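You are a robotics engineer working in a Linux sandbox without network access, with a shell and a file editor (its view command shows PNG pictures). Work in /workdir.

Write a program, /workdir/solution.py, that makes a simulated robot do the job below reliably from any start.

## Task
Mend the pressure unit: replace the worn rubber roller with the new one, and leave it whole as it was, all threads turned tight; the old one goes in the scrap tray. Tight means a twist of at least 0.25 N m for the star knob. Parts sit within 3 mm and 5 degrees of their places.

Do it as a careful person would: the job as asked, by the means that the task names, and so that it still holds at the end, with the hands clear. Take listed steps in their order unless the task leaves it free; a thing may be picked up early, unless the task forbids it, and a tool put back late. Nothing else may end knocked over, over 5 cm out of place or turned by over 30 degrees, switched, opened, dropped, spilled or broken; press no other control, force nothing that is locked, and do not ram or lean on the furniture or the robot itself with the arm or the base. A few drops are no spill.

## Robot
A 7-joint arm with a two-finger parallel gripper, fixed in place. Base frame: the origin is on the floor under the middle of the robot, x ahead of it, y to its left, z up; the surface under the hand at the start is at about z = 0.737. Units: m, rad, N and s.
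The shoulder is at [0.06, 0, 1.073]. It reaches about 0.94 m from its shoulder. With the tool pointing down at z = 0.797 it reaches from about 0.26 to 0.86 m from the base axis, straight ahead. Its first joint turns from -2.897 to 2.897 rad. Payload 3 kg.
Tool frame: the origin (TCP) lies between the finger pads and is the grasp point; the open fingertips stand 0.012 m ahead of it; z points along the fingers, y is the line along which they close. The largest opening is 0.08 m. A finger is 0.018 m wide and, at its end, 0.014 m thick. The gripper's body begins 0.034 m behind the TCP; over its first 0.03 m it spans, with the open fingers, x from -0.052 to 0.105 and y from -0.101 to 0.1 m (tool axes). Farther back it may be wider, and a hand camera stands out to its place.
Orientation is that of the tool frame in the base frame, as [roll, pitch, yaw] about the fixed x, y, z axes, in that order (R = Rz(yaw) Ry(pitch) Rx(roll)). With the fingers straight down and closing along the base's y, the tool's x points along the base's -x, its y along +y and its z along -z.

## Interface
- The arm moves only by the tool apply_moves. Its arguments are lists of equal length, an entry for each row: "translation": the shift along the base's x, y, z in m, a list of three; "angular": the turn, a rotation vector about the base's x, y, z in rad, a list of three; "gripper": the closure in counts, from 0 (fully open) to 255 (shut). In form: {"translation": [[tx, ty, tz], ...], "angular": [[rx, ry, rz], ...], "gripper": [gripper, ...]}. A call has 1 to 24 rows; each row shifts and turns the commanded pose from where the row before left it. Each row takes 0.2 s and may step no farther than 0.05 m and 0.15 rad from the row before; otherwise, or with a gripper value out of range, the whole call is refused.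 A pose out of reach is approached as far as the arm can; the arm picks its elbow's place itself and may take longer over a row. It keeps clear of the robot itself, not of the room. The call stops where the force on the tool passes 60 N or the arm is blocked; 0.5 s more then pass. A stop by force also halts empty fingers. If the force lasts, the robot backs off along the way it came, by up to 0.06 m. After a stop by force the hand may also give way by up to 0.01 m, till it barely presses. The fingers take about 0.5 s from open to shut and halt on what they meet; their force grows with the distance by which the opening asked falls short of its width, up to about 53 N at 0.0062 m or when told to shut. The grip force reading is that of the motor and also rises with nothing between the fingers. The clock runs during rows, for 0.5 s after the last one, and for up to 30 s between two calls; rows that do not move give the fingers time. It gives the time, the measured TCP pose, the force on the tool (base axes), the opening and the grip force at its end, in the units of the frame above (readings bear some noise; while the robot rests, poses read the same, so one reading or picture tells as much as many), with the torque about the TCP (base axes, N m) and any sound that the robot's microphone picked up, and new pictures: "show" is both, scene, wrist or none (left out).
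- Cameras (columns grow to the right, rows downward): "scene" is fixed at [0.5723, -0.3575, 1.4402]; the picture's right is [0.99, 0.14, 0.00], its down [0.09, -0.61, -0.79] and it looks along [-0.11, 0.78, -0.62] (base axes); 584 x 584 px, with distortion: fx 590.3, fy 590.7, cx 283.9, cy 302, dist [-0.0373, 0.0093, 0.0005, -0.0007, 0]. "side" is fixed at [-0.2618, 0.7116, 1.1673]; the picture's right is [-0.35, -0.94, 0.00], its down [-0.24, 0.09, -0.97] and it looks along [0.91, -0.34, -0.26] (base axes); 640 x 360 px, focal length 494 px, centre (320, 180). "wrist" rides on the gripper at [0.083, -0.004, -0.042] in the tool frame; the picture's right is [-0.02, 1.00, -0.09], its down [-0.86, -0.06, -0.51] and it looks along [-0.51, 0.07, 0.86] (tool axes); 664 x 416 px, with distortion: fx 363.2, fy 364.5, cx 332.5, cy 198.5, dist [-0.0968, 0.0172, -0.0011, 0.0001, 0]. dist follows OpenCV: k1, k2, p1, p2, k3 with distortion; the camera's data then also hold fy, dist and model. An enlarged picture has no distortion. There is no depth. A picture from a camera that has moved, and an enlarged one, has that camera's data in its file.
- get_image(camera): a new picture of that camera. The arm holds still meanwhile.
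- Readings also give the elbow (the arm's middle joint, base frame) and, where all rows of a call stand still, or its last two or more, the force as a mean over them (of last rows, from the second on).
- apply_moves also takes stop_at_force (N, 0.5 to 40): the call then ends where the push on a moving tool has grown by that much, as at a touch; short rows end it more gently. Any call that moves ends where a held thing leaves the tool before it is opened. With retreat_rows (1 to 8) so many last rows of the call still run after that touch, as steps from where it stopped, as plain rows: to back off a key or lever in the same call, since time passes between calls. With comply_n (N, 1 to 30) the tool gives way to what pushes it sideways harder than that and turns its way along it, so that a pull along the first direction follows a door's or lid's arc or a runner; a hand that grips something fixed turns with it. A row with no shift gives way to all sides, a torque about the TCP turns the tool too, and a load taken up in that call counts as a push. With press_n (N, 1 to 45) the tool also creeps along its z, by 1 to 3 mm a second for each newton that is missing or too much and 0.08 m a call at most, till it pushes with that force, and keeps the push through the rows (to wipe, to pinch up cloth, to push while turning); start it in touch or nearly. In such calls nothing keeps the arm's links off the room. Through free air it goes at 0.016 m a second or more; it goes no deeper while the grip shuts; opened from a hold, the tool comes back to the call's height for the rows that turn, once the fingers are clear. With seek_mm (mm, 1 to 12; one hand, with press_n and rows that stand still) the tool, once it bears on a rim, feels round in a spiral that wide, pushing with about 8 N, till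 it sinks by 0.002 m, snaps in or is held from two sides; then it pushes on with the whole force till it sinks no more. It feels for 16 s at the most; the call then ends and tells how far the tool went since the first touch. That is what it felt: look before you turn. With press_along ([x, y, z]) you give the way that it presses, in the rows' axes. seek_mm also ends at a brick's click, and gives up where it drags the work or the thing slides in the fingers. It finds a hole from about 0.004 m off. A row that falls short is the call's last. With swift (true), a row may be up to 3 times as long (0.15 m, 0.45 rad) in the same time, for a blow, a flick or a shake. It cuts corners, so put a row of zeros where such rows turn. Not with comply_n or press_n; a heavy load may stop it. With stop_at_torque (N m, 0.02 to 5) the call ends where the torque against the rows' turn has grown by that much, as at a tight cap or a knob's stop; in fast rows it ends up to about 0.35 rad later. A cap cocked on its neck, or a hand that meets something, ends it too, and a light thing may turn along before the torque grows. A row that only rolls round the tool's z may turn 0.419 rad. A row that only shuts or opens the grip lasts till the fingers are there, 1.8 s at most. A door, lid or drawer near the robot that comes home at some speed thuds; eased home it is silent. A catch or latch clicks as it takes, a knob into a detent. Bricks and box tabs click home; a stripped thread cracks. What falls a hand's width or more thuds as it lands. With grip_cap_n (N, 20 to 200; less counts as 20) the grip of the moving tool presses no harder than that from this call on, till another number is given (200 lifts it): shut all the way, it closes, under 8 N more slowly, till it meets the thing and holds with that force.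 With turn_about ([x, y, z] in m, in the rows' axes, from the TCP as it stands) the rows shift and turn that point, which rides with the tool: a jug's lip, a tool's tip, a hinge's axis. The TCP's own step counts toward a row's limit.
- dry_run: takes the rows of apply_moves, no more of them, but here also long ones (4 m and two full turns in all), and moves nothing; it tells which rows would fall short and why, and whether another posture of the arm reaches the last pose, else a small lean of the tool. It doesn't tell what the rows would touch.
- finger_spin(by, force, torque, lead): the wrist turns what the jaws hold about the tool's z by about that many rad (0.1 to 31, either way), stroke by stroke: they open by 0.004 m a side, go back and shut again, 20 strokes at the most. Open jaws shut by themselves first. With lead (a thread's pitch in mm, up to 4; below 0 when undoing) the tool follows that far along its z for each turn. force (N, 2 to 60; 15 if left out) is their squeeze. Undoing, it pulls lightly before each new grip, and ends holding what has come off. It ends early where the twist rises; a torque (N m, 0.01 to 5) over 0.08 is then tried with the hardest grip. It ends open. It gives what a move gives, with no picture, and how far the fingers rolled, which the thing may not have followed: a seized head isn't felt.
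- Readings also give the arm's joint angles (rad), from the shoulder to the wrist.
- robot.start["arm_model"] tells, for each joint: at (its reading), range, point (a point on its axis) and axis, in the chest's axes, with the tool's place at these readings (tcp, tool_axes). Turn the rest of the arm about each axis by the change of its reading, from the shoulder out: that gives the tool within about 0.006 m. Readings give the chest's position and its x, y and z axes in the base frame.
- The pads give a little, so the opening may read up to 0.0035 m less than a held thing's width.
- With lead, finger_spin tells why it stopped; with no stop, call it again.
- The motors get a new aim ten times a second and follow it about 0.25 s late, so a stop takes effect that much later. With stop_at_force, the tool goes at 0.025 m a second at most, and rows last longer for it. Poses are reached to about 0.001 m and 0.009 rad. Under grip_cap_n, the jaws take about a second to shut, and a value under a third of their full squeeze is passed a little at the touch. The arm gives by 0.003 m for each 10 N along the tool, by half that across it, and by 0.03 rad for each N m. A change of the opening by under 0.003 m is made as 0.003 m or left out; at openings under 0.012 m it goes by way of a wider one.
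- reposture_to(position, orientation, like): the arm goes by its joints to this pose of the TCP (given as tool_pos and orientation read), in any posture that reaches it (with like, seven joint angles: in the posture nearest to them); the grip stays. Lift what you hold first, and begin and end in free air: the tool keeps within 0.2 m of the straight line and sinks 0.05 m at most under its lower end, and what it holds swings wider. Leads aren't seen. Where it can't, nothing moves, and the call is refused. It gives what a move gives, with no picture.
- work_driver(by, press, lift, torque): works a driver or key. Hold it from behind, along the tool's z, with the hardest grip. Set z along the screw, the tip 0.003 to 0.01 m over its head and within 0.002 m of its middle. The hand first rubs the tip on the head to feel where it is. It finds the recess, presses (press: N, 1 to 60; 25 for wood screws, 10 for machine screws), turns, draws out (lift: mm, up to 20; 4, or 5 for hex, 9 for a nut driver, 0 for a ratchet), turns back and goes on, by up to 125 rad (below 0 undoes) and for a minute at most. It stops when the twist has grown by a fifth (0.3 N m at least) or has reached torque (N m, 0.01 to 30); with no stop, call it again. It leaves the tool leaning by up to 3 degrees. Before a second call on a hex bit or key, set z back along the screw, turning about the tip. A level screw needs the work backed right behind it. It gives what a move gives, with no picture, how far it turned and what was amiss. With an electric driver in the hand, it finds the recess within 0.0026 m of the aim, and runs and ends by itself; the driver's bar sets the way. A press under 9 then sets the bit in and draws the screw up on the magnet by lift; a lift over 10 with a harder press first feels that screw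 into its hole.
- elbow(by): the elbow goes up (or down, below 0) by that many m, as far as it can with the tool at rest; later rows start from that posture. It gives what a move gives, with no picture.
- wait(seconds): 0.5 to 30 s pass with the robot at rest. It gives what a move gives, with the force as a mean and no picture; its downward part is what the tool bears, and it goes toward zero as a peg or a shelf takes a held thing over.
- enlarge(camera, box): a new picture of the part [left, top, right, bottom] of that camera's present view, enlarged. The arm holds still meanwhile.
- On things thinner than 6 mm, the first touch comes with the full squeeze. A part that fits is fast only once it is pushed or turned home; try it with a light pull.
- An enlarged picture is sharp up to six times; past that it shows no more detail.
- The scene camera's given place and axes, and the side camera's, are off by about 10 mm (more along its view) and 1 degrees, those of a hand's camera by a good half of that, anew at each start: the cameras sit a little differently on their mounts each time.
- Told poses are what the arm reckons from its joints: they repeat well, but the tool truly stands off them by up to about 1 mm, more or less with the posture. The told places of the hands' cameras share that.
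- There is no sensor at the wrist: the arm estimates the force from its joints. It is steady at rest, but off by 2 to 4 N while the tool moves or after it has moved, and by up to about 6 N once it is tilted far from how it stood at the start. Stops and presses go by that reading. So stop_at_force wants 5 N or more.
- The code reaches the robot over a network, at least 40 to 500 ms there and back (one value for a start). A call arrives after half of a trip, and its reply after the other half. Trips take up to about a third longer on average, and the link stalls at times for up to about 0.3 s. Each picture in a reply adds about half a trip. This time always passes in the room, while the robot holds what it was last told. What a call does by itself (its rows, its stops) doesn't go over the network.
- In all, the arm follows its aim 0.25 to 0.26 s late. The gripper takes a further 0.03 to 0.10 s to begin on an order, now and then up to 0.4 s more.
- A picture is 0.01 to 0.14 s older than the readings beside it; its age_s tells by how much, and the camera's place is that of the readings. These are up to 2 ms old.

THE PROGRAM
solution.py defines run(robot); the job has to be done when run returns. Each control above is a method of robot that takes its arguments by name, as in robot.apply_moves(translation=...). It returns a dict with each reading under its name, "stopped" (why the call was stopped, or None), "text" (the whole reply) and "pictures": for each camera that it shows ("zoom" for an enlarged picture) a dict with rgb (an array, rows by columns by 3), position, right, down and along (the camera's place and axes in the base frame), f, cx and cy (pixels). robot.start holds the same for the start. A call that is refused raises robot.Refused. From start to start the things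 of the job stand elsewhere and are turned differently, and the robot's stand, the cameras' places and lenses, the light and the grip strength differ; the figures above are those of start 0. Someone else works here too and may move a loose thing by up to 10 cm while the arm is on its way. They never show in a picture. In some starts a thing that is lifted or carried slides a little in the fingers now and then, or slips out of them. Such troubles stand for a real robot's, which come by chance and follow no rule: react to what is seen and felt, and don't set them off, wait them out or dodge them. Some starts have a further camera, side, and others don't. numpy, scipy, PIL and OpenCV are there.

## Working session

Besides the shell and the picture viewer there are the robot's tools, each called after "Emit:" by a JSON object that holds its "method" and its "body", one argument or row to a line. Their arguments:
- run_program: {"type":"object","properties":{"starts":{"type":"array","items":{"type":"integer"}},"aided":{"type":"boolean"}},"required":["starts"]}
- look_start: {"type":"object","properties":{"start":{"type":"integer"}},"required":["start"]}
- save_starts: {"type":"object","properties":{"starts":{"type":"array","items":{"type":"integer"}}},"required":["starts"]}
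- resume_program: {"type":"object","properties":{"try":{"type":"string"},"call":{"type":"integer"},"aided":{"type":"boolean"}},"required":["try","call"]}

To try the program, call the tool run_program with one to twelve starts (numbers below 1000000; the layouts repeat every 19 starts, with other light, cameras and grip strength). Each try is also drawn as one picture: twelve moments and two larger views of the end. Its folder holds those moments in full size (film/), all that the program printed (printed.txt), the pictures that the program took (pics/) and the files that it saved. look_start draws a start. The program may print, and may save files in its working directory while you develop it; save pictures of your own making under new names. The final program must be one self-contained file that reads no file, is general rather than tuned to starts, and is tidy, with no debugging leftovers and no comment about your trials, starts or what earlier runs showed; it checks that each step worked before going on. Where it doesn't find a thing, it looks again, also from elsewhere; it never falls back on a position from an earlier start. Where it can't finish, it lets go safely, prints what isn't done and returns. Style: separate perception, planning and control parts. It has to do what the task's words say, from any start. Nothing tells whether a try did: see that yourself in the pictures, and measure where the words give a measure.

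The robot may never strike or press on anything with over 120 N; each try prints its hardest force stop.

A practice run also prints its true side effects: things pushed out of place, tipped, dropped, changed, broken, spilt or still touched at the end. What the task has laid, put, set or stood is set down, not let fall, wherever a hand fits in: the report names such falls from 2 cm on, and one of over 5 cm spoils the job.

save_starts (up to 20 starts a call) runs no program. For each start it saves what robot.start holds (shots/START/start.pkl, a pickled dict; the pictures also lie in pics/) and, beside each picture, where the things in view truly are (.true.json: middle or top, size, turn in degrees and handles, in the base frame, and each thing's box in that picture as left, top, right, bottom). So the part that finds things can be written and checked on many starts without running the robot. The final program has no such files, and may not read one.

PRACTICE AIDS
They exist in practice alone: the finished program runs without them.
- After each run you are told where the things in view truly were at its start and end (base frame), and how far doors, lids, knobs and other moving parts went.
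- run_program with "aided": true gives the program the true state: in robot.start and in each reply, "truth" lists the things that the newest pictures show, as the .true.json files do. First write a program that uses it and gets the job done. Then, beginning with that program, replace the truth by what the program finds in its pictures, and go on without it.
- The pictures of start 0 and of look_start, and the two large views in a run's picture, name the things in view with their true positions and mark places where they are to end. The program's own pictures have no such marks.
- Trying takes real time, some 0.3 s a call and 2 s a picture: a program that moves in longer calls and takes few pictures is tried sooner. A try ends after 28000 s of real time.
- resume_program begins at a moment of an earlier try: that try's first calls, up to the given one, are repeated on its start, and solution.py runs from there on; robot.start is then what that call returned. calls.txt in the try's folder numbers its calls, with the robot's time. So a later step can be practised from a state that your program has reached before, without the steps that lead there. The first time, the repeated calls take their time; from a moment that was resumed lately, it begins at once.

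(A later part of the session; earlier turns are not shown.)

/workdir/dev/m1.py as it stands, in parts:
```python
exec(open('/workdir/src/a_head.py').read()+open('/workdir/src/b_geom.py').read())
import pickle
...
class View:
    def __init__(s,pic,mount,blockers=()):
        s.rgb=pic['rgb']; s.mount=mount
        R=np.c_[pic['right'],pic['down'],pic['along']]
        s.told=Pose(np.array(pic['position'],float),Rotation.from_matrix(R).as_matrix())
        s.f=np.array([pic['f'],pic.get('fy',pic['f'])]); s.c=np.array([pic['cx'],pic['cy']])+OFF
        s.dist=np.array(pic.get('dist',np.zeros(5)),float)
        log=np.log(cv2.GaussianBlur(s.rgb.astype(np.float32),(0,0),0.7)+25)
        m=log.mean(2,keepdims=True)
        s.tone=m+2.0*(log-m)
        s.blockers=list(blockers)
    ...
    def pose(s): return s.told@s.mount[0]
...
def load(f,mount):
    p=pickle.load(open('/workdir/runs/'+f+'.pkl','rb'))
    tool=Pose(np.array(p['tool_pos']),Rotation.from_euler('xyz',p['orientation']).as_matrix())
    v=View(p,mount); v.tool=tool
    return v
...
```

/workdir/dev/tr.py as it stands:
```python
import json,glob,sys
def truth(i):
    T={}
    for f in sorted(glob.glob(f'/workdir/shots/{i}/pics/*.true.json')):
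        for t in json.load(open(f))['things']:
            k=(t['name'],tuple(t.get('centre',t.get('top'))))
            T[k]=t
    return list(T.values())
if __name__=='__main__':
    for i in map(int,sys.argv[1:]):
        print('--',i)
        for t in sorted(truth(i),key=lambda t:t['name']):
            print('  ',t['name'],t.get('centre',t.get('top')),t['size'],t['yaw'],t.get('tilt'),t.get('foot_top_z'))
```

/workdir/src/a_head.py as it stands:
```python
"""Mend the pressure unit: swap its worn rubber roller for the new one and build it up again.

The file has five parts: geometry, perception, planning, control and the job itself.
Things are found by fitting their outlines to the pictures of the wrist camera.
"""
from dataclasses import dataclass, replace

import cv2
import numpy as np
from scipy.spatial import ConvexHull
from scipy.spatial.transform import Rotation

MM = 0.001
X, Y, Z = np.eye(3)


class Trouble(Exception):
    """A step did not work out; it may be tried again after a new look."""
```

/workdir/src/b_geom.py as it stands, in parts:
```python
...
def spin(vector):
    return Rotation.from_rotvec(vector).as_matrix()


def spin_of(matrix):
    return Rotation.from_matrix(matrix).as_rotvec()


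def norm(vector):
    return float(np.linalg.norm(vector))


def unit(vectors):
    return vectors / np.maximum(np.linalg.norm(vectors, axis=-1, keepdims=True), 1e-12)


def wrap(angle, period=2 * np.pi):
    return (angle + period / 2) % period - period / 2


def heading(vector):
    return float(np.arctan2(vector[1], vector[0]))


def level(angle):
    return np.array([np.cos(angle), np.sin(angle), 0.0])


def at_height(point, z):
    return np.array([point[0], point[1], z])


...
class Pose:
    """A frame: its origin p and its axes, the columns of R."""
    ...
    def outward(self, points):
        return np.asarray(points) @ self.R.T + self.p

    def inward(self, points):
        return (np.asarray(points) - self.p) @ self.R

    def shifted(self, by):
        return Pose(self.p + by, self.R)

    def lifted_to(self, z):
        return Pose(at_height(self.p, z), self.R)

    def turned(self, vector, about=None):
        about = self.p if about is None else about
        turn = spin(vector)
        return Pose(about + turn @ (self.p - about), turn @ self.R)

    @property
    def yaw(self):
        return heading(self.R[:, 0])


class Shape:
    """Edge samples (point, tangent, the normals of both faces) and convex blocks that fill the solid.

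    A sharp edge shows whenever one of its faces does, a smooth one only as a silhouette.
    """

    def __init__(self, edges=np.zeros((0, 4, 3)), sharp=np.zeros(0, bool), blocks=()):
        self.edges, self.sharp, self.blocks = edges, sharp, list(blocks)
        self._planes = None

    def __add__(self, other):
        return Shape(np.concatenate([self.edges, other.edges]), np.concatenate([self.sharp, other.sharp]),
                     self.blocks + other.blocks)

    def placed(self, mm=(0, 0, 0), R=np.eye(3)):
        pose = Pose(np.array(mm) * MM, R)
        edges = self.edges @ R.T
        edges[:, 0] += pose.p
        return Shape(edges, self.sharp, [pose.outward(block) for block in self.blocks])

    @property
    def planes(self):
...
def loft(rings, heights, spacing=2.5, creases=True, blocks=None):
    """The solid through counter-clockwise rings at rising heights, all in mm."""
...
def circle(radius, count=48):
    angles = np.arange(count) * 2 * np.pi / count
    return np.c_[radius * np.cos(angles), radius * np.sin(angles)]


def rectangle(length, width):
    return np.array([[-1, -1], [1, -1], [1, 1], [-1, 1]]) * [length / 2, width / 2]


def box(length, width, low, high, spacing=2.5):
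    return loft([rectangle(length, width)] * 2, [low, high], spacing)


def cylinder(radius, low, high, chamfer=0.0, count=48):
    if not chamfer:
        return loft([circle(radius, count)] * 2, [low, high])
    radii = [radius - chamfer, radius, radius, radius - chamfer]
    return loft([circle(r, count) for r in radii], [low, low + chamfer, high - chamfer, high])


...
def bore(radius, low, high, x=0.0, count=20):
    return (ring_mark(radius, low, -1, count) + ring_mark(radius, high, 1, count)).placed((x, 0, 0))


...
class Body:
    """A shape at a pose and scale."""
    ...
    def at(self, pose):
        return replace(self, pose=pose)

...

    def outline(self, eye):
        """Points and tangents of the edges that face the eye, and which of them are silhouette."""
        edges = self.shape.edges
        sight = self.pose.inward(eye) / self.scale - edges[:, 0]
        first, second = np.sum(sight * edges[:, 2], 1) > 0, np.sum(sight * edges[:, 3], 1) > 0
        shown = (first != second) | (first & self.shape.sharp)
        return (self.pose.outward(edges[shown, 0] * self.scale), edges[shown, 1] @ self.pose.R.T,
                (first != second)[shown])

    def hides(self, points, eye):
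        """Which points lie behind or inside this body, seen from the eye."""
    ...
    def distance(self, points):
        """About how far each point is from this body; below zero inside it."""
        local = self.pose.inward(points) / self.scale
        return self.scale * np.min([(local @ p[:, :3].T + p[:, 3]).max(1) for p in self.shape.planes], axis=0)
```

View /workdir/view/a.png

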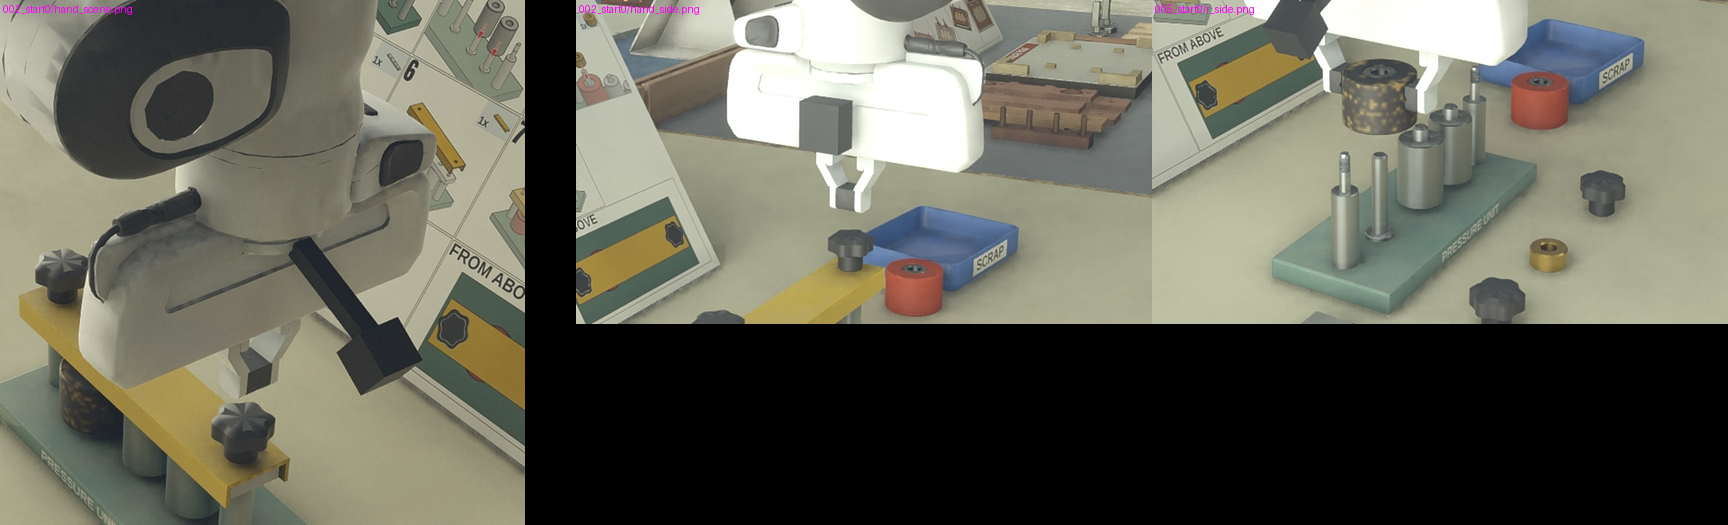

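```bash
cd /workdir && python - <<'E'
s=open('src/a_head.py').read()
s=s.replace("from dataclasses import dataclass, replace\n","from dataclasses import dataclass, replace\nfrom functools import cached_property, lru_cache\nfrom itertools import product\n").replace("from scipy.spatial import ConvexHull","from scipy.optimize import least_squares\nfrom scipy.spatial import ConvexHull")
open('src/a_head.py','w').write(s)
s=open('src/b_geom.py').read()
s=s.replace("""        self._planes = None
""","").replace("""    @property
    def planes(self):
        if self._planes is None:
            self._planes = [np.unique(ConvexHull(block).equations.round(6), axis=0) for block in self.blocks]
        return self._planes

    @property
    def corners(self):
        return np.concatenate(self.blocks)
""","""    @cached_property
    def planes(self):
        return [np.unique(ConvexHull(block).equations.round(6), axis=0) for block in self.blocks]

    @cached_property
    def corners(self):
        return np.concatenate(self.blocks)

    @cached_property
    def skin(self):
        \"\"\"Points along the edges, thinned out to one in about 5 mm.\"\"\"
        points = np.concatenate([self.corners, self.edges[:, 0]])
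        points = points[np.argsort(-points[:, 2], kind="stable")]
        return points[np.unique(np.round(points / (5 * MM)), axis=0, return_index=True)[1]]
""")
s=s.replace('''        return heading(self.R[:, 0])

''','''        return heading(self.R[:, 0])


ORIGIN = Pose(np.zeros(3), np.eye(3))

''')
s=s.replace('''    def outline(self, eye):
        """Points and tangents of the edges that face the eye, and which of them are silhouette."""''','''    @property
    def middle(self):
        corners = self.shape.corners
        return self.pose.outward((corners.min(0) + corners.max(0)) / 2 * self.scale)

    @property
    def size(self):
        return float(np.ptp(self.shape.corners, axis=0).max() * self.scale)

    @property
    def tilt(self):
        return float(np.arccos(np.clip(self.pose.R[2, 2], -1, 1)))

    @cached_property
    def skin(self):
        return self.pose.outward(self.shape.skin * self.scale)

    @cached_property
    def bounds(self):
        return self.corners.min(0), self.corners.max(0)

    def resting_on(self, z):
        return self.at(self.pose.shifted((z - self.foot) * Z))

    def outline(self, eye):
        """Points and tangents of the edges that face the eye."""''')
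s=s.replace('''        return (self.pose.outward(edges[shown, 0] * self.scale), edges[shown, 1] @ self.pose.R.T,
                (first != second)[shown])''','''        return self.pose.outward(edges[shown, 0] * self.scale), edges[shown, 1] @ self.pose.R.T''')
s=s.replace('''    @property
    def corners(self):
        return self.pose.outward''','''    @cached_property
    def corners(self):
        return self.pose.outward''')
s=s.rstrip('\n')+'''

    def gap(self, other, enough):
        """The clearance between two bodies, counted up to `enough`."""
        for first, second in ((self, other), (other, self)):
            low, high = first.bounds
            if np.any(second.bounds[0] > high + abs(enough)) or np.any(second.bounds[1] < low - abs(enough)):
                break
            near = np.all((second.skin > low - abs(enough)) & (second.skin < high + abs(enough)), axis=1)
            if near.any():
                enough = min(enough, float(first.distance(second.skin[near]).min()))
        return enough


'''
s=s.replace("def unit(vectors)","def normalised(vectors)").replace("unit(","normalised(")
open('src/b_geom.py','w').write(s)
E
cat > src/c_things.py <<'E'
# ====================================================================== the things
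# Nominal measures in mm; each shape has its origin in the middle of its foot and its length along x.

STUDS, STUD_TOP = (-98, 98), 100
AXLES, AXLE_TOP = (-52, 8, 56), 81
TRAY_RIM, TRAY_WALL = 30, 4

UNIT, TRAY, LEAFLET = "unit", "scrap tray", "leaflet"
KNOBS = ("first star knob", "second star knob")
GUARD, BRIDGE, COLLAR, WORN, NEW = "finger guard", "bridge plate", "collar", "worn roller", "new roller"


def base_shape(rubber_axle):
    shape = loft([rectangle(235.2, 96.7), rectangle(238, 99.5), rectangle(238, 99.5), rectangle(235.2, 96.7)],
                 [0, 1.4, 14.8, 16.2], spacing=4)
    for x in STUDS:
        shape += (cylinder(10, 16, 72, 0.8, 32) + cylinder(3.7, 72, STUD_TOP, 1.2, 20)).placed((x, 0, 0))
    for x in AXLES:
        shape += cylinder(5.9, 19, AXLE_TOP, 1.2, 20).placed((x, 0, 0))
        if x != rubber_axle:
            shape += cylinder(18, 19, 71, 1.0).placed((x, 0, 0))
    return shape


def knob_shape():
    count = 72
    star = (17.4 + 1.4 * np.cos(np.arange(count) * 12 * np.pi / count))[:, None] * circle(1, count)
    lobes = [[(tip + side) % count for tip in (12 * k, 12 * k + 36) for side in (-2, 0, 2)] for k in range(3)]
    head = loft([star, star, 0.79 * star], [16, 26, 29], creases=False, blocks=lobes + [slice(6, None, 12)])
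    return head + cylinder(9.8, 0, 16, count=32)


def guard_shape():
    section = np.array([[-23.5, 0], [-20.5, 0], [-20.5, 15], [20.5, 15], [20.5, 0], [23.5, 0], [23.5, 18], [-23.5, 18]])
    walls = [[0, 1, 2, 7], [2, 3, 6, 7], [3, 4, 5, 6]]
    channel = loft([section] * 2, [-115.5, 115.5], spacing=3, blocks=walls).placed(R=np.c_[Y, Z, X])
    return sum((bore(4.2, 15, 18, x) for x in STUDS), channel)


def bridge_shape():
    holes = [bore(3.85, 0, 12, x) for x in STUDS] + [bore(6.16, 0, 12, x) for x in AXLES]
    return sum(holes, box(226, 36, 0, 12, spacing=3))


def tray_shape(length, width):
    shape = box(length, width, 0, TRAY_WALL, spacing=5)
    for side in (-0.5, 0.5):
        shape += box(length, TRAY_WALL, 0, TRAY_RIM, spacing=5).placed((0, side * (width - TRAY_WALL), 0))
        shape += box(TRAY_WALL, width, 0, TRAY_RIM, spacing=5).placed((side * (length - TRAY_WALL), 0, 0))
    return shape


def leaflet_shape():
    return box(360, 4, 0, 300, spacing=6).placed(R=spin(-0.6 * X))


@dataclass(frozen=True)
class Part:
    """A part that can be taken off the unit."""
    shape: Shape
    colour: str
    width: float        # between the fingers
    grip: float         # height of the grasp over its foot
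    seat: float         # height of its foot over the table when it is fitted
    entry: float        # the same where it just meets the top of its pin
    symmetry: float     # the turn about its z after which it looks the same; 0 if it is round
    tips: tuple         # the rolls about its x in which it can also come to rest
    long: bool = False


ROLLER = cylinder(27, 0, 38, 1.0) + bore(11.1, 0, 38)
PARTS = {
    **dict.fromkeys(KNOBS, Part(knob_shape(), "dark", 37.6, 24, 87, STUD_TOP, np.pi / 3, (1.06, np.pi / 2, np.pi))),
    GUARD: Part(guard_shape(), "yellow", 47, 16, 69, STUD_TOP - 15, np.pi, (np.pi / 2, np.pi), long=True),
    BRIDGE: Part(bridge_shape(), "any", 36, 12, 72, STUD_TOP, 2 * np.pi, (np.pi / 2,), long=True),
    COLLAR: Part(cylinder(14, 0, 14, 1.0) + bore(7.1, 0, 14), "yellow", 28, 14, 57, AXLE_TOP, 0, (np.pi / 2,)),
    WORN: Part(ROLLER, "dark", 54, 34, 19, AXLE_TOP, 0, (np.pi / 2,)),
    NEW: Part(ROLLER, "red", 54, 34, 19, AXLE_TOP, 0, (np.pi / 2,)),
}


def seat_place(name, rubber_axle):
    """Where the foot of a fitted part is in the unit's frame, in mm."""
    along = STUDS[KNOBS.index(name)] if name in KNOBS else 0 if PARTS[name].long else rubber_axle
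    return np.array([along, 0, PARTS[name].seat])


@lru_cache(maxsize=None)
def unit_shape(rubber_axle, fitted):
    """The unit with these parts on it. Knobs only take up room, as their turn and height vary."""
    shape = base_shape(rubber_axle)
    for name in sorted(fitted):
        part = PARTS[name].shape.placed(seat_place(name, rubber_axle))
        shape += Shape(blocks=part.blocks) if name in KNOBS else part
    return shape


E
cat > src/d_view.py <<'E'
# ====================================================================== perception

class View:
    """A picture with its camera model. `cover` holds bodies that block the sight, such as the hand."""

    def __init__(self, picture, mount=ORIGIN, cover=()):
        axes = np.column_stack([picture[key] for key in ("right", "down", "along")])
        self.told = Pose(np.array(picture["position"], float), spin(spin_of(axes)))
        self.pose = self.told @ mount
        self.cover = list(cover)
        self.focal = np.array([picture["f"], picture.get("fy", picture["f"])])
        self.centre = np.array([picture["cx"], picture["cy"]]) - 0.5
        self.distortion = np.array(picture.get("dist", np.zeros(5)), float)
        self.rgb = picture["rgb"]
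        self.log = np.log(cv2.GaussianBlur(self.rgb.astype(np.float32), (0, 0), 0.7) + 25)
        self.tone = 2 * self.log - self.log.mean(2, keepdims=True)

    def project(self, points, pose=None):
        local = (pose or self.pose).inward(points)
        x, y = np.moveaxis((local[..., :2] / np.maximum(local[..., 2:], MM)).clip(-1.6, 1.6), -1, 0)
        k1, k2, p1, p2, k3 = self.distortion
        r2 = x * x + y * y
        gain = 1 + r2 * (k1 + r2 * (k2 + r2 * k3))
        bent = [x * gain + 2 * p1 * x * y + p2 * (r2 + 2 * x * x), y * gain + p1 * (r2 + 2 * y * y) + 2 * p2 * x * y]
        return np.stack(bent, -1) * self.focal + self.centre

    def on_plane(self, pixels, z):
        """Where the rays through these pixels meet the level plane at height z."""
        flat = ((np.asarray(pixels, float) - self.centre) / self.focal).reshape(-1, 1, 2)
        flat = cv2.undistortPoints(flat, np.eye(3), self.distortion)[:, 0]
        rays = np.c_[flat, np.ones(len(flat))] @ self.pose.R.T
        return self.pose.p + rays * ((z - self.pose.p[2]) / np.minimum(rays[:, 2:], -0.01))

    def pixel_size(self, point):
        return max(self.pose.inward(point)[2], 0.03) / self.focal[0]

    def frames(self, pixels, margin=3):
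        return np.all((pixels > margin) & (pixels < np.array(self.rgb.shape[1::-1]) - 1 - margin), axis=-1)

    def sees(self, points, others):
        seen = self.frames(self.project(points))
        for body in [*others, *self.cover]:
            seen[seen] = ~body.hides(points[seen], self.pose.p)
        return seen

    def read(self, image, pixels, *layer):
        column, row = np.moveaxis(np.rint(pixels).astype(int), -1, 0)
        return image[(row.clip(0, image.shape[0] - 1), column.clip(0, image.shape[1] - 1), *layer)]

    def outline(self, body, others):
        """The body's visible edge points, their pixels and the edges' normals in the picture."""
        points, tangents = body.outline(self.pose.p)
        seen = self.sees(points, [body, *others])
        pixels = self.project(points[seen])
        along = normalised(self.project(points[seen] + 0.1 * MM * tangents[seen]) - pixels)
        return points[seen], pixels, np.c_[-along[:, 1], along[:, 0]]

    @cached_property
    def slopes(self):
        """How fast the tone changes at each pixel, in eight directions."""
        across, down = (cv2.Sobel(self.tone, cv2.CV_32F, *order) / 8 for order in ((1, 0), (0, 1)))
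        angles = (np.arange(8) * np.pi / 8).astype(np.float32)
        return np.dstack([np.linalg.norm(np.cos(a) * across + np.sin(a) * down, axis=2) for a in angles])

    @cached_property
    def grain(self):
        return float(np.median(self.slopes[::4, ::4]))

    def certainty(self, slope):
        return np.clip((slope - 2 * self.grain) / (0.03 + 2 * self.grain), 0, 1)

    def edges_near(self, pixels, normals, reach):
        """How far along each normal the likeliest edge lies, and how certain it is."""
        steps = np.arange(-reach - 1.5, reach + 1.6, 0.5)
        line = pixels[:, None] + steps[:, None] * normals[:, None]
        aside = np.c_[normals[:, 1], -normals[:, 0]][:, None]
        tones = np.mean([cv2.remap(self.tone, (line + k * aside).astype(np.float32), None, cv2.INTER_CUBIC,
                                   borderMode=cv2.BORDER_REPLICATE) for k in (-1, 0, 1)], axis=0)
        slope = np.linalg.norm(tones[:, 2:] - tones[:, :-2], axis=2)
        before, peak, after, steps = slope[:, :-2], slope[:, 1:-1], slope[:, 2:], steps[2:-2]
        merit = ((peak >= before) & (peak > after)) * (np.minimum(peak, 0.15) + 0.1 * peak)
        best = np.arange(len(pixels)), np.argmax(merit * np.exp(-(steps / reach) ** 2), axis=1)
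        bend = np.maximum(2 * peak[best] - before[best] - after[best], 1e-6)
        offsets = steps[best[1]] + np.clip(0.25 * (after[best] - before[best]) / bend, -0.5, 0.5)
        return offsets, self.certainty(peak[best]) * (merit[best] > 0)

    def edge_maps(self, spread):
        """For eight directions, whether such an edge is within `spread` pixels; clutter counts less."""
        maps = self.certainty(self.slopes - np.roll(self.slopes, 4, axis=2))
        maps = cv2.dilate(maps, cv2.getStructuringElement(cv2.MORPH_ELLIPSE, (2 * spread + 1,) * 2))
        return cv2.blur(maps - 0.6 * maps.mean(2, keepdims=True), (spread | 1,) * 2)

    def coloured(self, colour):
        """The pixels of this colour, judged against the picture's middle tone."""
        red, green, blue = np.moveaxis(self.log - np.median(self.log[::4, ::4], axis=(0, 1)), -1, 0)
        masks = {"red": red - green > 0.25, "blue": blue - red > 0.35, "dark": green < -0.25,
                 "yellow": (green - blue > 0.12) & (red - green > -0.05) & (red - green < 1.5 * (green - blue))}
        return masks.get(colour, np.ones(red.shape, bool)).astype(np.uint8)


def freedoms(shifts=(), turns=(), growth=0.0):
    """The ways in which a body may change, as columns of (shift, turn, growth); length is likely size."""
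    ways = [[*shift, 0, 0, 0, 0] for shift in shifts] + [[0, 0, 0, *turn, 0] for turn in turns]
    return np.array(ways + [[0] * 6 + [growth]]).T


SLIDING = freedoms([0.01 * X, 0.01 * Y], [0.1 * Z])
SLIDING_AND_SIZE = freedoms([0.01 * X, 0.01 * Y], [0.1 * Z], 0.03)
ANY_WAY = freedoms(0.01 * np.eye(3), 0.05 * np.eye(3))


def changed(body, change):
    return Body(body.shape, body.pose.turned(change[3:6]).shifted(change[:3]), body.scale * (1 + change[6]))


def edge_equations(view, body, others, reach):
    """Offsets from the outline to the picture's edges, their weights, and how body and camera act on them."""
    points, pixels, normals = view.outline(body, others)
    if len(points) == 0:
        return np.zeros(0), np.zeros(0), np.zeros((0, 7)), np.zeros((0, 6))
    pull = np.stack([np.sum((view.project(points + 1e-5 * axis) - pixels) * normals, 1) / 1e-5 for axis in (X, Y, Z)], 1)
    lever = points - body.pose.p
    by_body = np.c_[pull, np.cross(lever, pull), np.sum(lever * pull, 1)]
    by_camera = -np.c_[pull @ view.pose.R, np.cross(points - view.pose.p, pull) @ view.pose.R]
    return *view.edges_near(pixels, normals, reach), by_body, by_camera


def robust_step(effects, offsets, weights, reach, so_far):
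    """The step that best explains the offsets, heedless of outliers, with a weak pull back to the start."""
    step = np.zeros(len(so_far))
    for round_ in range(8):
        tolerance = max(0.4, 0.6 * reach * 0.7 ** round_)
        trust = weights / (1 + ((offsets - effects @ step) / tolerance) ** 2) ** 2
        step = np.linalg.solve(effects.T @ (effects * trust[:, None]) + 4 * np.eye(len(step)),
                               effects.T @ (trust * offsets) - 4 * so_far)
    return step


def fit(view, body, ways, others=(), reaches=(8, 5, 3, 2)):
    """The body, changed in the given ways till its outline lies on the picture's edges."""
    total = np.zeros(ways.shape[1])
    for reach in reaches:
        offsets, weights, by_body, _ = edge_equations(view, body, others, reach)
        step = robust_step(by_body @ ways, offsets, weights, reach, total)
        body, total = changed(body, ways @ step), total + step
    return body


def support(view, body, others=()):
    """The share of the body's outline that lies on edges of the picture."""
    _, pixels, normals = view.outline(body, others)
    if len(pixels) < 20:
        return 0.0
    offsets, weights = view.edges_near(pixels, normals, 3)
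    aligned = view.read(view.slopes, pixels, direction_of(normals)) > 0.8 * view.read(view.slopes, pixels).max(1)
    return float(np.mean(weights * aligned * (np.abs(offsets) < 1.2)))


def direction_of(normals):
    return np.rint(np.arctan2(normals[:, 1], normals[:, 0]) * 8 / np.pi).astype(int) % 8


def colour_share(view, body, colour, others=()):
    """The share of the body's visible surface that shows this colour."""
    points = body.middle + 0.8 * (body.skin - body.middle)
    points = points[view.sees(points, others)]
    return float(view.read(view.coloured(colour), view.project(points)).mean()) if len(points) else 0.0


def likely_places(view, body, colour, radius, symmetry, others=(), count=5):
    """The body, slid by up to `radius` and turned, at the places where its outline best matches edges."""
    pixel = view.pixel_size(body.middle)
    stride = max(body.size / 25, 2.5 * pixel)
    maps = view.edge_maps(int(np.clip(round(0.7 * stride / pixel), 2, 15)))
    ticks = np.arange(-radius, radius + stride, stride)
    shifts = np.array([(x, y, 0) for x in ticks for y in ticks if np.hypot(x, y) <= radius])
    probes = view.project(at_height(body.middle, 0.25 * body.foot + 0.75 * body.top) + shifts)
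    mask = cv2.morphologyEx(view.coloured(colour), cv2.MORPH_CLOSE, np.ones((int(0.025 / pixel) | 1,) * 2))
    shifts = shifts[view.frames(probes) & (view.read(mask, probes) > 0)]
    if len(shifts) == 0:
        return []
    tiles = np.unique(np.round(shifts / (0.25 * pixel * view.focal[0])), axis=0, return_inverse=True)[1].ravel()
    yaws = np.linspace(-symmetry / 2, symmetry / 2, max(1, round(symmetry * body.size / 2 / stride)), endpoint=False)
    found = []
    for tile, yaw in product(range(tiles.max() + 1), yaws):
        nearby = shifts[tiles == tile]
        trial = body.at(body.pose.turned(yaw * Z, body.middle).shifted(nearby.mean(0)))
        points, _, normals = view.outline(trial, ())
        if len(points) >= 20:
            few = slice(None, None, len(points) // 120 + 1)
            pixels = view.project(points[few] + (nearby - nearby.mean(0))[:, None])
            scores = np.mean(view.read(maps, pixels, direction_of(normals[few])) * view.frames(pixels), axis=1)
            trial = trial.at(trial.pose.shifted(nearby[scores.argmax()] - nearby.mean(0)))
            found.append((scores.max(), trial))
    places = []
    for _, trial in sorted(found, key=lambda entry: -entry[0]):
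        distinct = all(np.abs(trial.corners - place.corners).max() > 3 * stride for place in places)
        if distinct and all(other.distance(trial.middle[None])[0] > 0 for other in others):
            places.append(trial)
        if len(places) == count:
            break
    return places


def search(view, body, colour, radius, symmetry, others=(), ways=SLIDING):
    """Fitted candidates for the body within `radius` of where it is, as (support, body), the best first."""
    reach = int(np.clip(body.size / 25 / view.pixel_size(body.middle), 5, 24))
    fitted = [fit(view, place, ways, others, (reach, reach, reach // 2 + 2, 4, 3, 2))
              for place in likely_places(view, body, colour, radius, symmetry, others)]
    return sorted(((support(view, place, others), place) for place in fitted), key=lambda entry: -entry[0])


E
cat > dev/d.py <<'E'
import glob,pickle,sys,time,json
sys.path.insert(0,'/workdir/dev')
exec(compile(''.join(open(f).read() for f in sorted(glob.glob('/workdir/src/*.py'))),'/workdir/build.py','exec'))
open('/workdir/build.py','w').write(''.join(open(f).read() for f in sorted(glob.glob('/workdir/src/*.py'))))
from PIL import Image
from tr import truth
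np.set_printoptions(precision=2,suppress=True,linewidth=200)
def draw(v,bodies,k=1,text=''):
    im=cv2.resize(v.rgb,None,fx=k,fy=k,interpolation=cv2.INTER_CUBIC if k>=1 else cv2.INTER_AREA)
    for b in bodies:
        P,px,n=v.outline(b,[o for o in bodies if o is not b])
        for p in px:
            q=np.round((p+0.5)*k-0.5).astype(int); cv2.circle(im,tuple(q.tolist()),int(k>=1),(255,0,255),-1)
    cv2.putText(im,text,(3,12),0,0.45,(0,255,255),1)
    return im
def grid(ims,cols,out='/workdir/view/a.png'):
    h=max(i.shape[0] for i in ims); w=max(i.shape[1] for i in ims)
    W=np.zeros((h*((len(ims)+cols-1)//cols),w*cols,3),np.uint8)
    for j,i in enumerate(ims): W[h*(j//cols):h*(j//cols)+i.shape[0],w*(j%cols):w*(j%cols)+i.shape[1]]=i
    Image.fromarray(W).save(out)
def start(i): return pickle.load(open(f'/workdir/shots/{i}/start.pkl','rb'))
E
cat > dev/t1.py <<'E'
from d import *
ALL=frozenset(PARTS)-{NEW}
for i in range(20):
    s=start(i);g=[t for t in truth(i) if t['name']=='finger guard'][0]
    for cam in ['scene']:
        v=View(s['pictures'][cam]);t0=time.time()
        c=v.on_plane(v.centre,0.74)[0]
        b=Body(unit_shape(-52,ALL),Pose(c,np.eye(3)),0.96)
        r=search(v,b,'yellow',0.7,np.pi,ways=SLIDING_AND_SIZE)
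        print(i,cam,'ax',round(norm((c-g['centre'])[:2]),2),round(v.grain,3),round(time.time()-t0),[(round(q,2),round(norm((p.pose.p-g['centre'])[:2])*1000),round(np.degrees(wrap(p.pose.yaw-np.radians(g['yaw']),np.pi))),round(float(p.scale),2)) for q,p in r[:3]])
E
python dev/t1.py
```

```text
0 scene ax 0.1 0.007 4 [(0.85, 14, -1, 0.93), (0.5, 13, 2, 0.94), (0.33, 18, -11, 0.95)]
1 scene ax 0.46 0.013 4 [(0.79, 13, 0, 0.96), (0.38, 16, -5, 0.97), (0.28, 19, 14, 0.96)]
2 scene ax 0.05 0.009 2 [(0.83, 9, -1, 0.94), (0.3, 5, 6, 0.96), (0.25, 10, -12, 0.96)]
3 scene ax 0.76 0.015 4 [(0.38, 1209, -10, 0.96), (0.35, 1211, -2, 0.97), (0.34, 1212, -24, 0.97)]
4 scene ax 0.05 0.013 4 [(0.85, 36, 1, 0.89), (0.35, 735, -13, 0.96), (0.29, 732, -5, 0.96)]
5 scene ax 0.27 0.007 4 [(0.49, 862, -36, 0.96), (0.47, 874, 32, 0.96), (0.43, 860, 49, 0.96)]
6 scene ax 0.15 0.013 5 [(0.84, 6, 1, 0.95), (0.65, 5, 2, 0.97), (0.29, 14, -9, 0.97)]
7 scene ax 0.44 0.007 3 [(0.3, 44, 7, 0.95), (0.29, 48, 17, 0.96), (0.27, 47, 40, 0.96)]
8 scene ax 0.05 0.008 3 [(0.86, 7, 1, 0.94), (0.25, 11, 8, 0.97), (0.23, 180, -12, 0.96)]
9 scene ax 0.12 0.01 4 [(0.86, 16, 0, 0.98), (0.27, 59, 15, 0.96), (0.25, 14, -13, 0.95)]
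10 scene ax 0.15 0.007 3 [(0.85, 14, 0, 0.94), (0.42, 44, 0, 0.94), (0.27, 20, -14, 0.96)]
11 scene ax 0.31 0.006 4 [(0.78, 11, 0, 0.93), (0.36, 20, -4, 0.96), (0.29, 10, 18, 0.94)]
12 scene ax 0.11 0.012 2 [(0.84, 24, 0, 0.96), (0.48, 33, 3, 0.93), (0.34, 13, -6, 0.95)]
13 scene ax 0.53 0.007 5 [(0.82, 32, 0, 0.92), (0.34, 1159, -65, 0.97), (0.32, 1138, 25, 0.95)]
14 scene ax 0.47 0.013 6 [(0.78, 52, 2, 0.92), (0.76, 52, 1, 0.92), (0.37, 965, -18, 0.96)]
15 scene ax 0.03 0.013 3 [(0.89, 27, -1, 0.98), (0.29, 35, -9, 0.96), (0.24, 310, -37, 0.96)]
16 scene ax 0.07 0.01 3 [(0.84, 16, 0, 0.99), (0.34, 14, -8, 0.96), (0.26, 345, -17, 0.96)]
17 scene ax 0.19 0.007 4 [(0.87, 8, 1, 0.96), (0.5, 36, 1, 0.96), (0.32, 8, -12, 0.94)]
18 scene ax 0.05 0.009 3 [(0.86, 41, 0, 0.92), (0.86, 41, 0, 0.92), (0.37, 49, -7, 0.96)]
19 scene ax 0.11 0.014 4 [(0.79, 34, -1, 0.93), (0.39, 379, -11, 0.97), (0.32, 353, 5, 0.94)]
```

```bash
cd /workdir && cat > dev/t1.py <<'E'
from d import *
ALL=frozenset(PARTS)-{NEW}
ims=[]
for i in map(int,sys.argv[2:]):
    s=start(i);g=[t for t in truth(i) if t['name']=='finger guard'][0]
    for cam in [sys.argv[1]]:
        v=View(s['pictures'][cam]);t0=time.time()
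        ring=np.array([at_height(0.65*level(a),0.74) for a in np.arange(0,6.28,0.1)])
        c=ring[np.argmin(np.linalg.norm(v.project(ring)-v.centre,axis=1))]
        b=Body(unit_shape(-52,ALL),Pose(c,np.eye(3)),0.96)
        px=v.project(np.array(g['centre'])+0.008*Z)
        r=search(v,b,'yellow',0.6,np.pi,ways=SLIDING_AND_SIZE)
        print(i,cam,'ax',round(norm((c-g['centre'])[:2]),2),v.read(v.log-np.median(v.log,axis=(0,1)),px),round(time.time()-t0),[(round(q,2),round(norm((p.pose.p-g['centre'])[:2])*1000),round(np.degrees(wrap(p.pose.yaw-np.radians(g['yaw']),np.pi))),round(float(p.scale),2)) for q,p in r[:2]])
E
python dev/t1.py scene 1 3 5 7 13 14 16 18 & python dev/t1.py side 0 1 2 3 5 7 9 11 > /tmp/o; wait; cat /tmp/o
```

```text
1 scene ax 0.19 [ 0.08 -0.01 -0.42] 5 [(0.8, 13, 0, 0.96), (0.79, 13, 0, 0.96)]
3 scene ax 0.18 [ 0.05 -0.04 -0.34] 4 [(0.9, 19, 0, 0.98), (0.41, 27, 0, 0.96)]
5 scene ax 0.26 [0.32 0.29 0.3 ] 3 [(0.28, 125, -9, 0.95), (0.24, 325, -47, 0.96)]
7 scene ax 0.04 [0.55 0.53 0.46] 5 [(0.36, 37, 12, 0.95), (0.34, 38, 15, 0.97)]
13 scene ax 0.16 [0.15 0.16 0.13] 6 [(0.82, 32, 0, 0.92), (0.62, 34, -1, 0.93)]
14 scene ax 0.09 [0.22 0.22 0.21] 4 [(0.77, 52, 2, 0.91), (0.76, 52, 1, 0.92)]
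16 scene ax 0.08 [ 0.19  0.07 -0.18] 3 [(0.84, 15, 0, 0.99), (0.31, 14, -9, 0.95)]
18 scene ax 0.1 [0.17 0.16 0.16] 3 [(0.86, 41, 0, 0.92), (0.27, 59, -26, 0.96)]
0 side ax 0.15 [ 0.12  0.01 -0.38] 3 [(0.85, 14, -1, 0.92), (0.85, 14, -1, 0.92)]
1 side ax 0.07 [0.27 0.23 0.14] 5 [(0.67, 33, 0, 0.93), (0.32, 77, -13, 0.96)]
2 side ax 0.18 [0.42 0.43 0.49] 3 [(0.35, 429, -42, 0.95), (0.31, 86, -12, 0.97)]
3 side ax 0.1 [0.21 0.15 0.01] 3 [(0.7, 77, 0, 0.97), (0.49, 82, -7, 0.96)]
5 side ax 0.26 [0.54 0.51 0.45] 3 [(0.36, 725, 20, 0.96), (0.33, 688, -41, 0.96)]
7 side ax 0.22 [ 0.24  0.13 -0.51] 8 [(0.89, 21, 1, 0.95), (0.34, 774, -36, 0.96)]
9 side ax 0.11 [0.57 0.53 0.48] 6 [(0.42, 591, -7, 0.96), (0.34, 481, -26, 0.94)]
11 side ax 0.24 [0.47 0.42 0.33] 5 [(0.73, 19, 0, 0.93), (0.68, 21, -4, 0.91)]
```

```bash
cd /workdir && sed -i "s/'yellow'/'any'/; s/,v.read(v.log-np.median(v.log,axis=(0,1)),px)//" dev/t1.py; export OMP_NUM_THREADS=1; python dev/t1.py scene $(seq 0 19) & python dev/t1.py side $(seq 0 19) > /tmp/o; wait; cut -c1-48 /tmp/o | paste - - 
```

```text
0 scene ax 0.06 15 [(0.85, 14, -1, 0.93), (0.85, 14, -1, 0.93)]
1 scene ax 0.19 13 [(0.79, 13, 0, 0.96), (0.36, 19, 9, 0.95)]
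2 scene ax 0.09 13 [(0.83, 9, -1, 0.94), (0.83, 9, -1, 0.94)]
3 scene ax 0.18 13 [(0.9, 19, 0, 0.98), (0.34, 713, -18, 0.95)]
4 scene ax 0.01 12 [(0.85, 36, 1, 0.89), (0.27, 39, -7, 0.94)]
5 scene ax 0.26 15 [(0.84, 13, 0, 0.94), (0.44, 793, 44, 0.98)]
6 scene ax 0.16 14 [(0.84, 6, 1, 0.95), (0.51, 20, 1, 0.95)]
7 scene ax 0.04 15 [(0.8, 16, 0, 0.95), (0.39, 624, -11, 0.96)]
8 scene ax 0.11 14 [(0.86, 7, 1, 0.94), (0.27, 558, -39, 0.96)]
9 scene ax 0.11 13 [(0.86, 16, 0, 0.98), (0.47, 20, -2, 0.95)]
10 scene ax 0.17 14 [(0.86, 14, 0, 0.94), (0.38, 405, -4, 0.94)]
11 scene ax 0.21 15 [(0.78, 11, 0, 0.93), (0.5, 41, 0, 0.93)]
12 scene ax 0.12 13 [(0.83, 24, 0, 0.96), (0.48, 33, 3, 0.93)]
13 scene ax 0.16 16 [(0.82, 32, 0, 0.92), (0.4, 38, 6, 0.93)]
14 scene ax 0.09 12 [(0.78, 52, 2, 0.91), (0.76, 52, 1, 0.92)]
15 scene ax 0.01 13 [(0.89, 27, -1, 0.98), (0.34, 326, -14, 0.93)]
16 scene ax 0.08 10 [(0.84, 15, 0, 0.99), (0.45, 396, -17, 0.97)]
17 scene ax 0.1 15 [(0.89, 8, 1, 0.96), (0.87, 8, 1, 0.96)]
18 scene ax 0.1 14 [(0.86, 41, 0, 0.92), (0.33, 373, -10, 0.93)]
19 scene ax 0.12 10 [(0.79, 34, 0, 0.93), (0.4, 379, -11, 0.97)]
0 side ax 0.15 14 [(0.85, 14, -1, 0.92), (0.85, 	1 side ax 0.07 15 [(0.8, 26, 0, 0.93), (0.41, 24
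2 side ax 0.18 14 [(0.8, 45, -1, 0.91), (0.79, 4	3 side ax 0.1 8 [(0.7, 77, 0, 0.97), (0.43, 635,
4 side ax 0.19 15 [(0.77, 29, 0, 0.9), (0.3, 33,	5 side ax 0.26 7 [(0.69, 10, 0, 0.95), (0.49, 72
6 side ax 0.21 8 [(0.72, 111, -1, 0.9), (0.46, 6	7 side ax 0.22 17 [(0.89, 21, 1, 0.95), (0.36, 2
8 side ax 0.11 13 [(0.76, 92, 0, 0.9), (0.36, 70	9 side ax 0.11 14 [(0.75, 12, 0, 0.98), (0.74, 1
10 side ax 0.14 16 [(0.84, 20, 1, 0.92), (0.5, 2	11 side ax 0.24 11 [(0.75, 18, 0, 0.93), (0.68, 
12 side ax 0.12 17 [(0.84, 23, 1, 0.93), (0.4, 4	13 side ax 0.05 9 [(0.74, 43, -1, 0.98), (0.55, 
14 side ax 0.23 16 [(0.89, 5, 0, 0.93), (0.32, 9	15 side ax 0.01 16 [(0.83, 3, 1, 0.99), (0.83, 3
16 side ax 0.08 18 [(0.91, 14, -1, 1.01), (0.44,	17 side ax 0.17 18 [(0.85, 16, 0, 0.97), (0.44, 
18 side ax 0.19 18 [(0.89, 7, 0, 0.94), (0.54, 3	19 side ax 0.12 18 [(0.79, 27, 0, 0.91), (0.34, 
```

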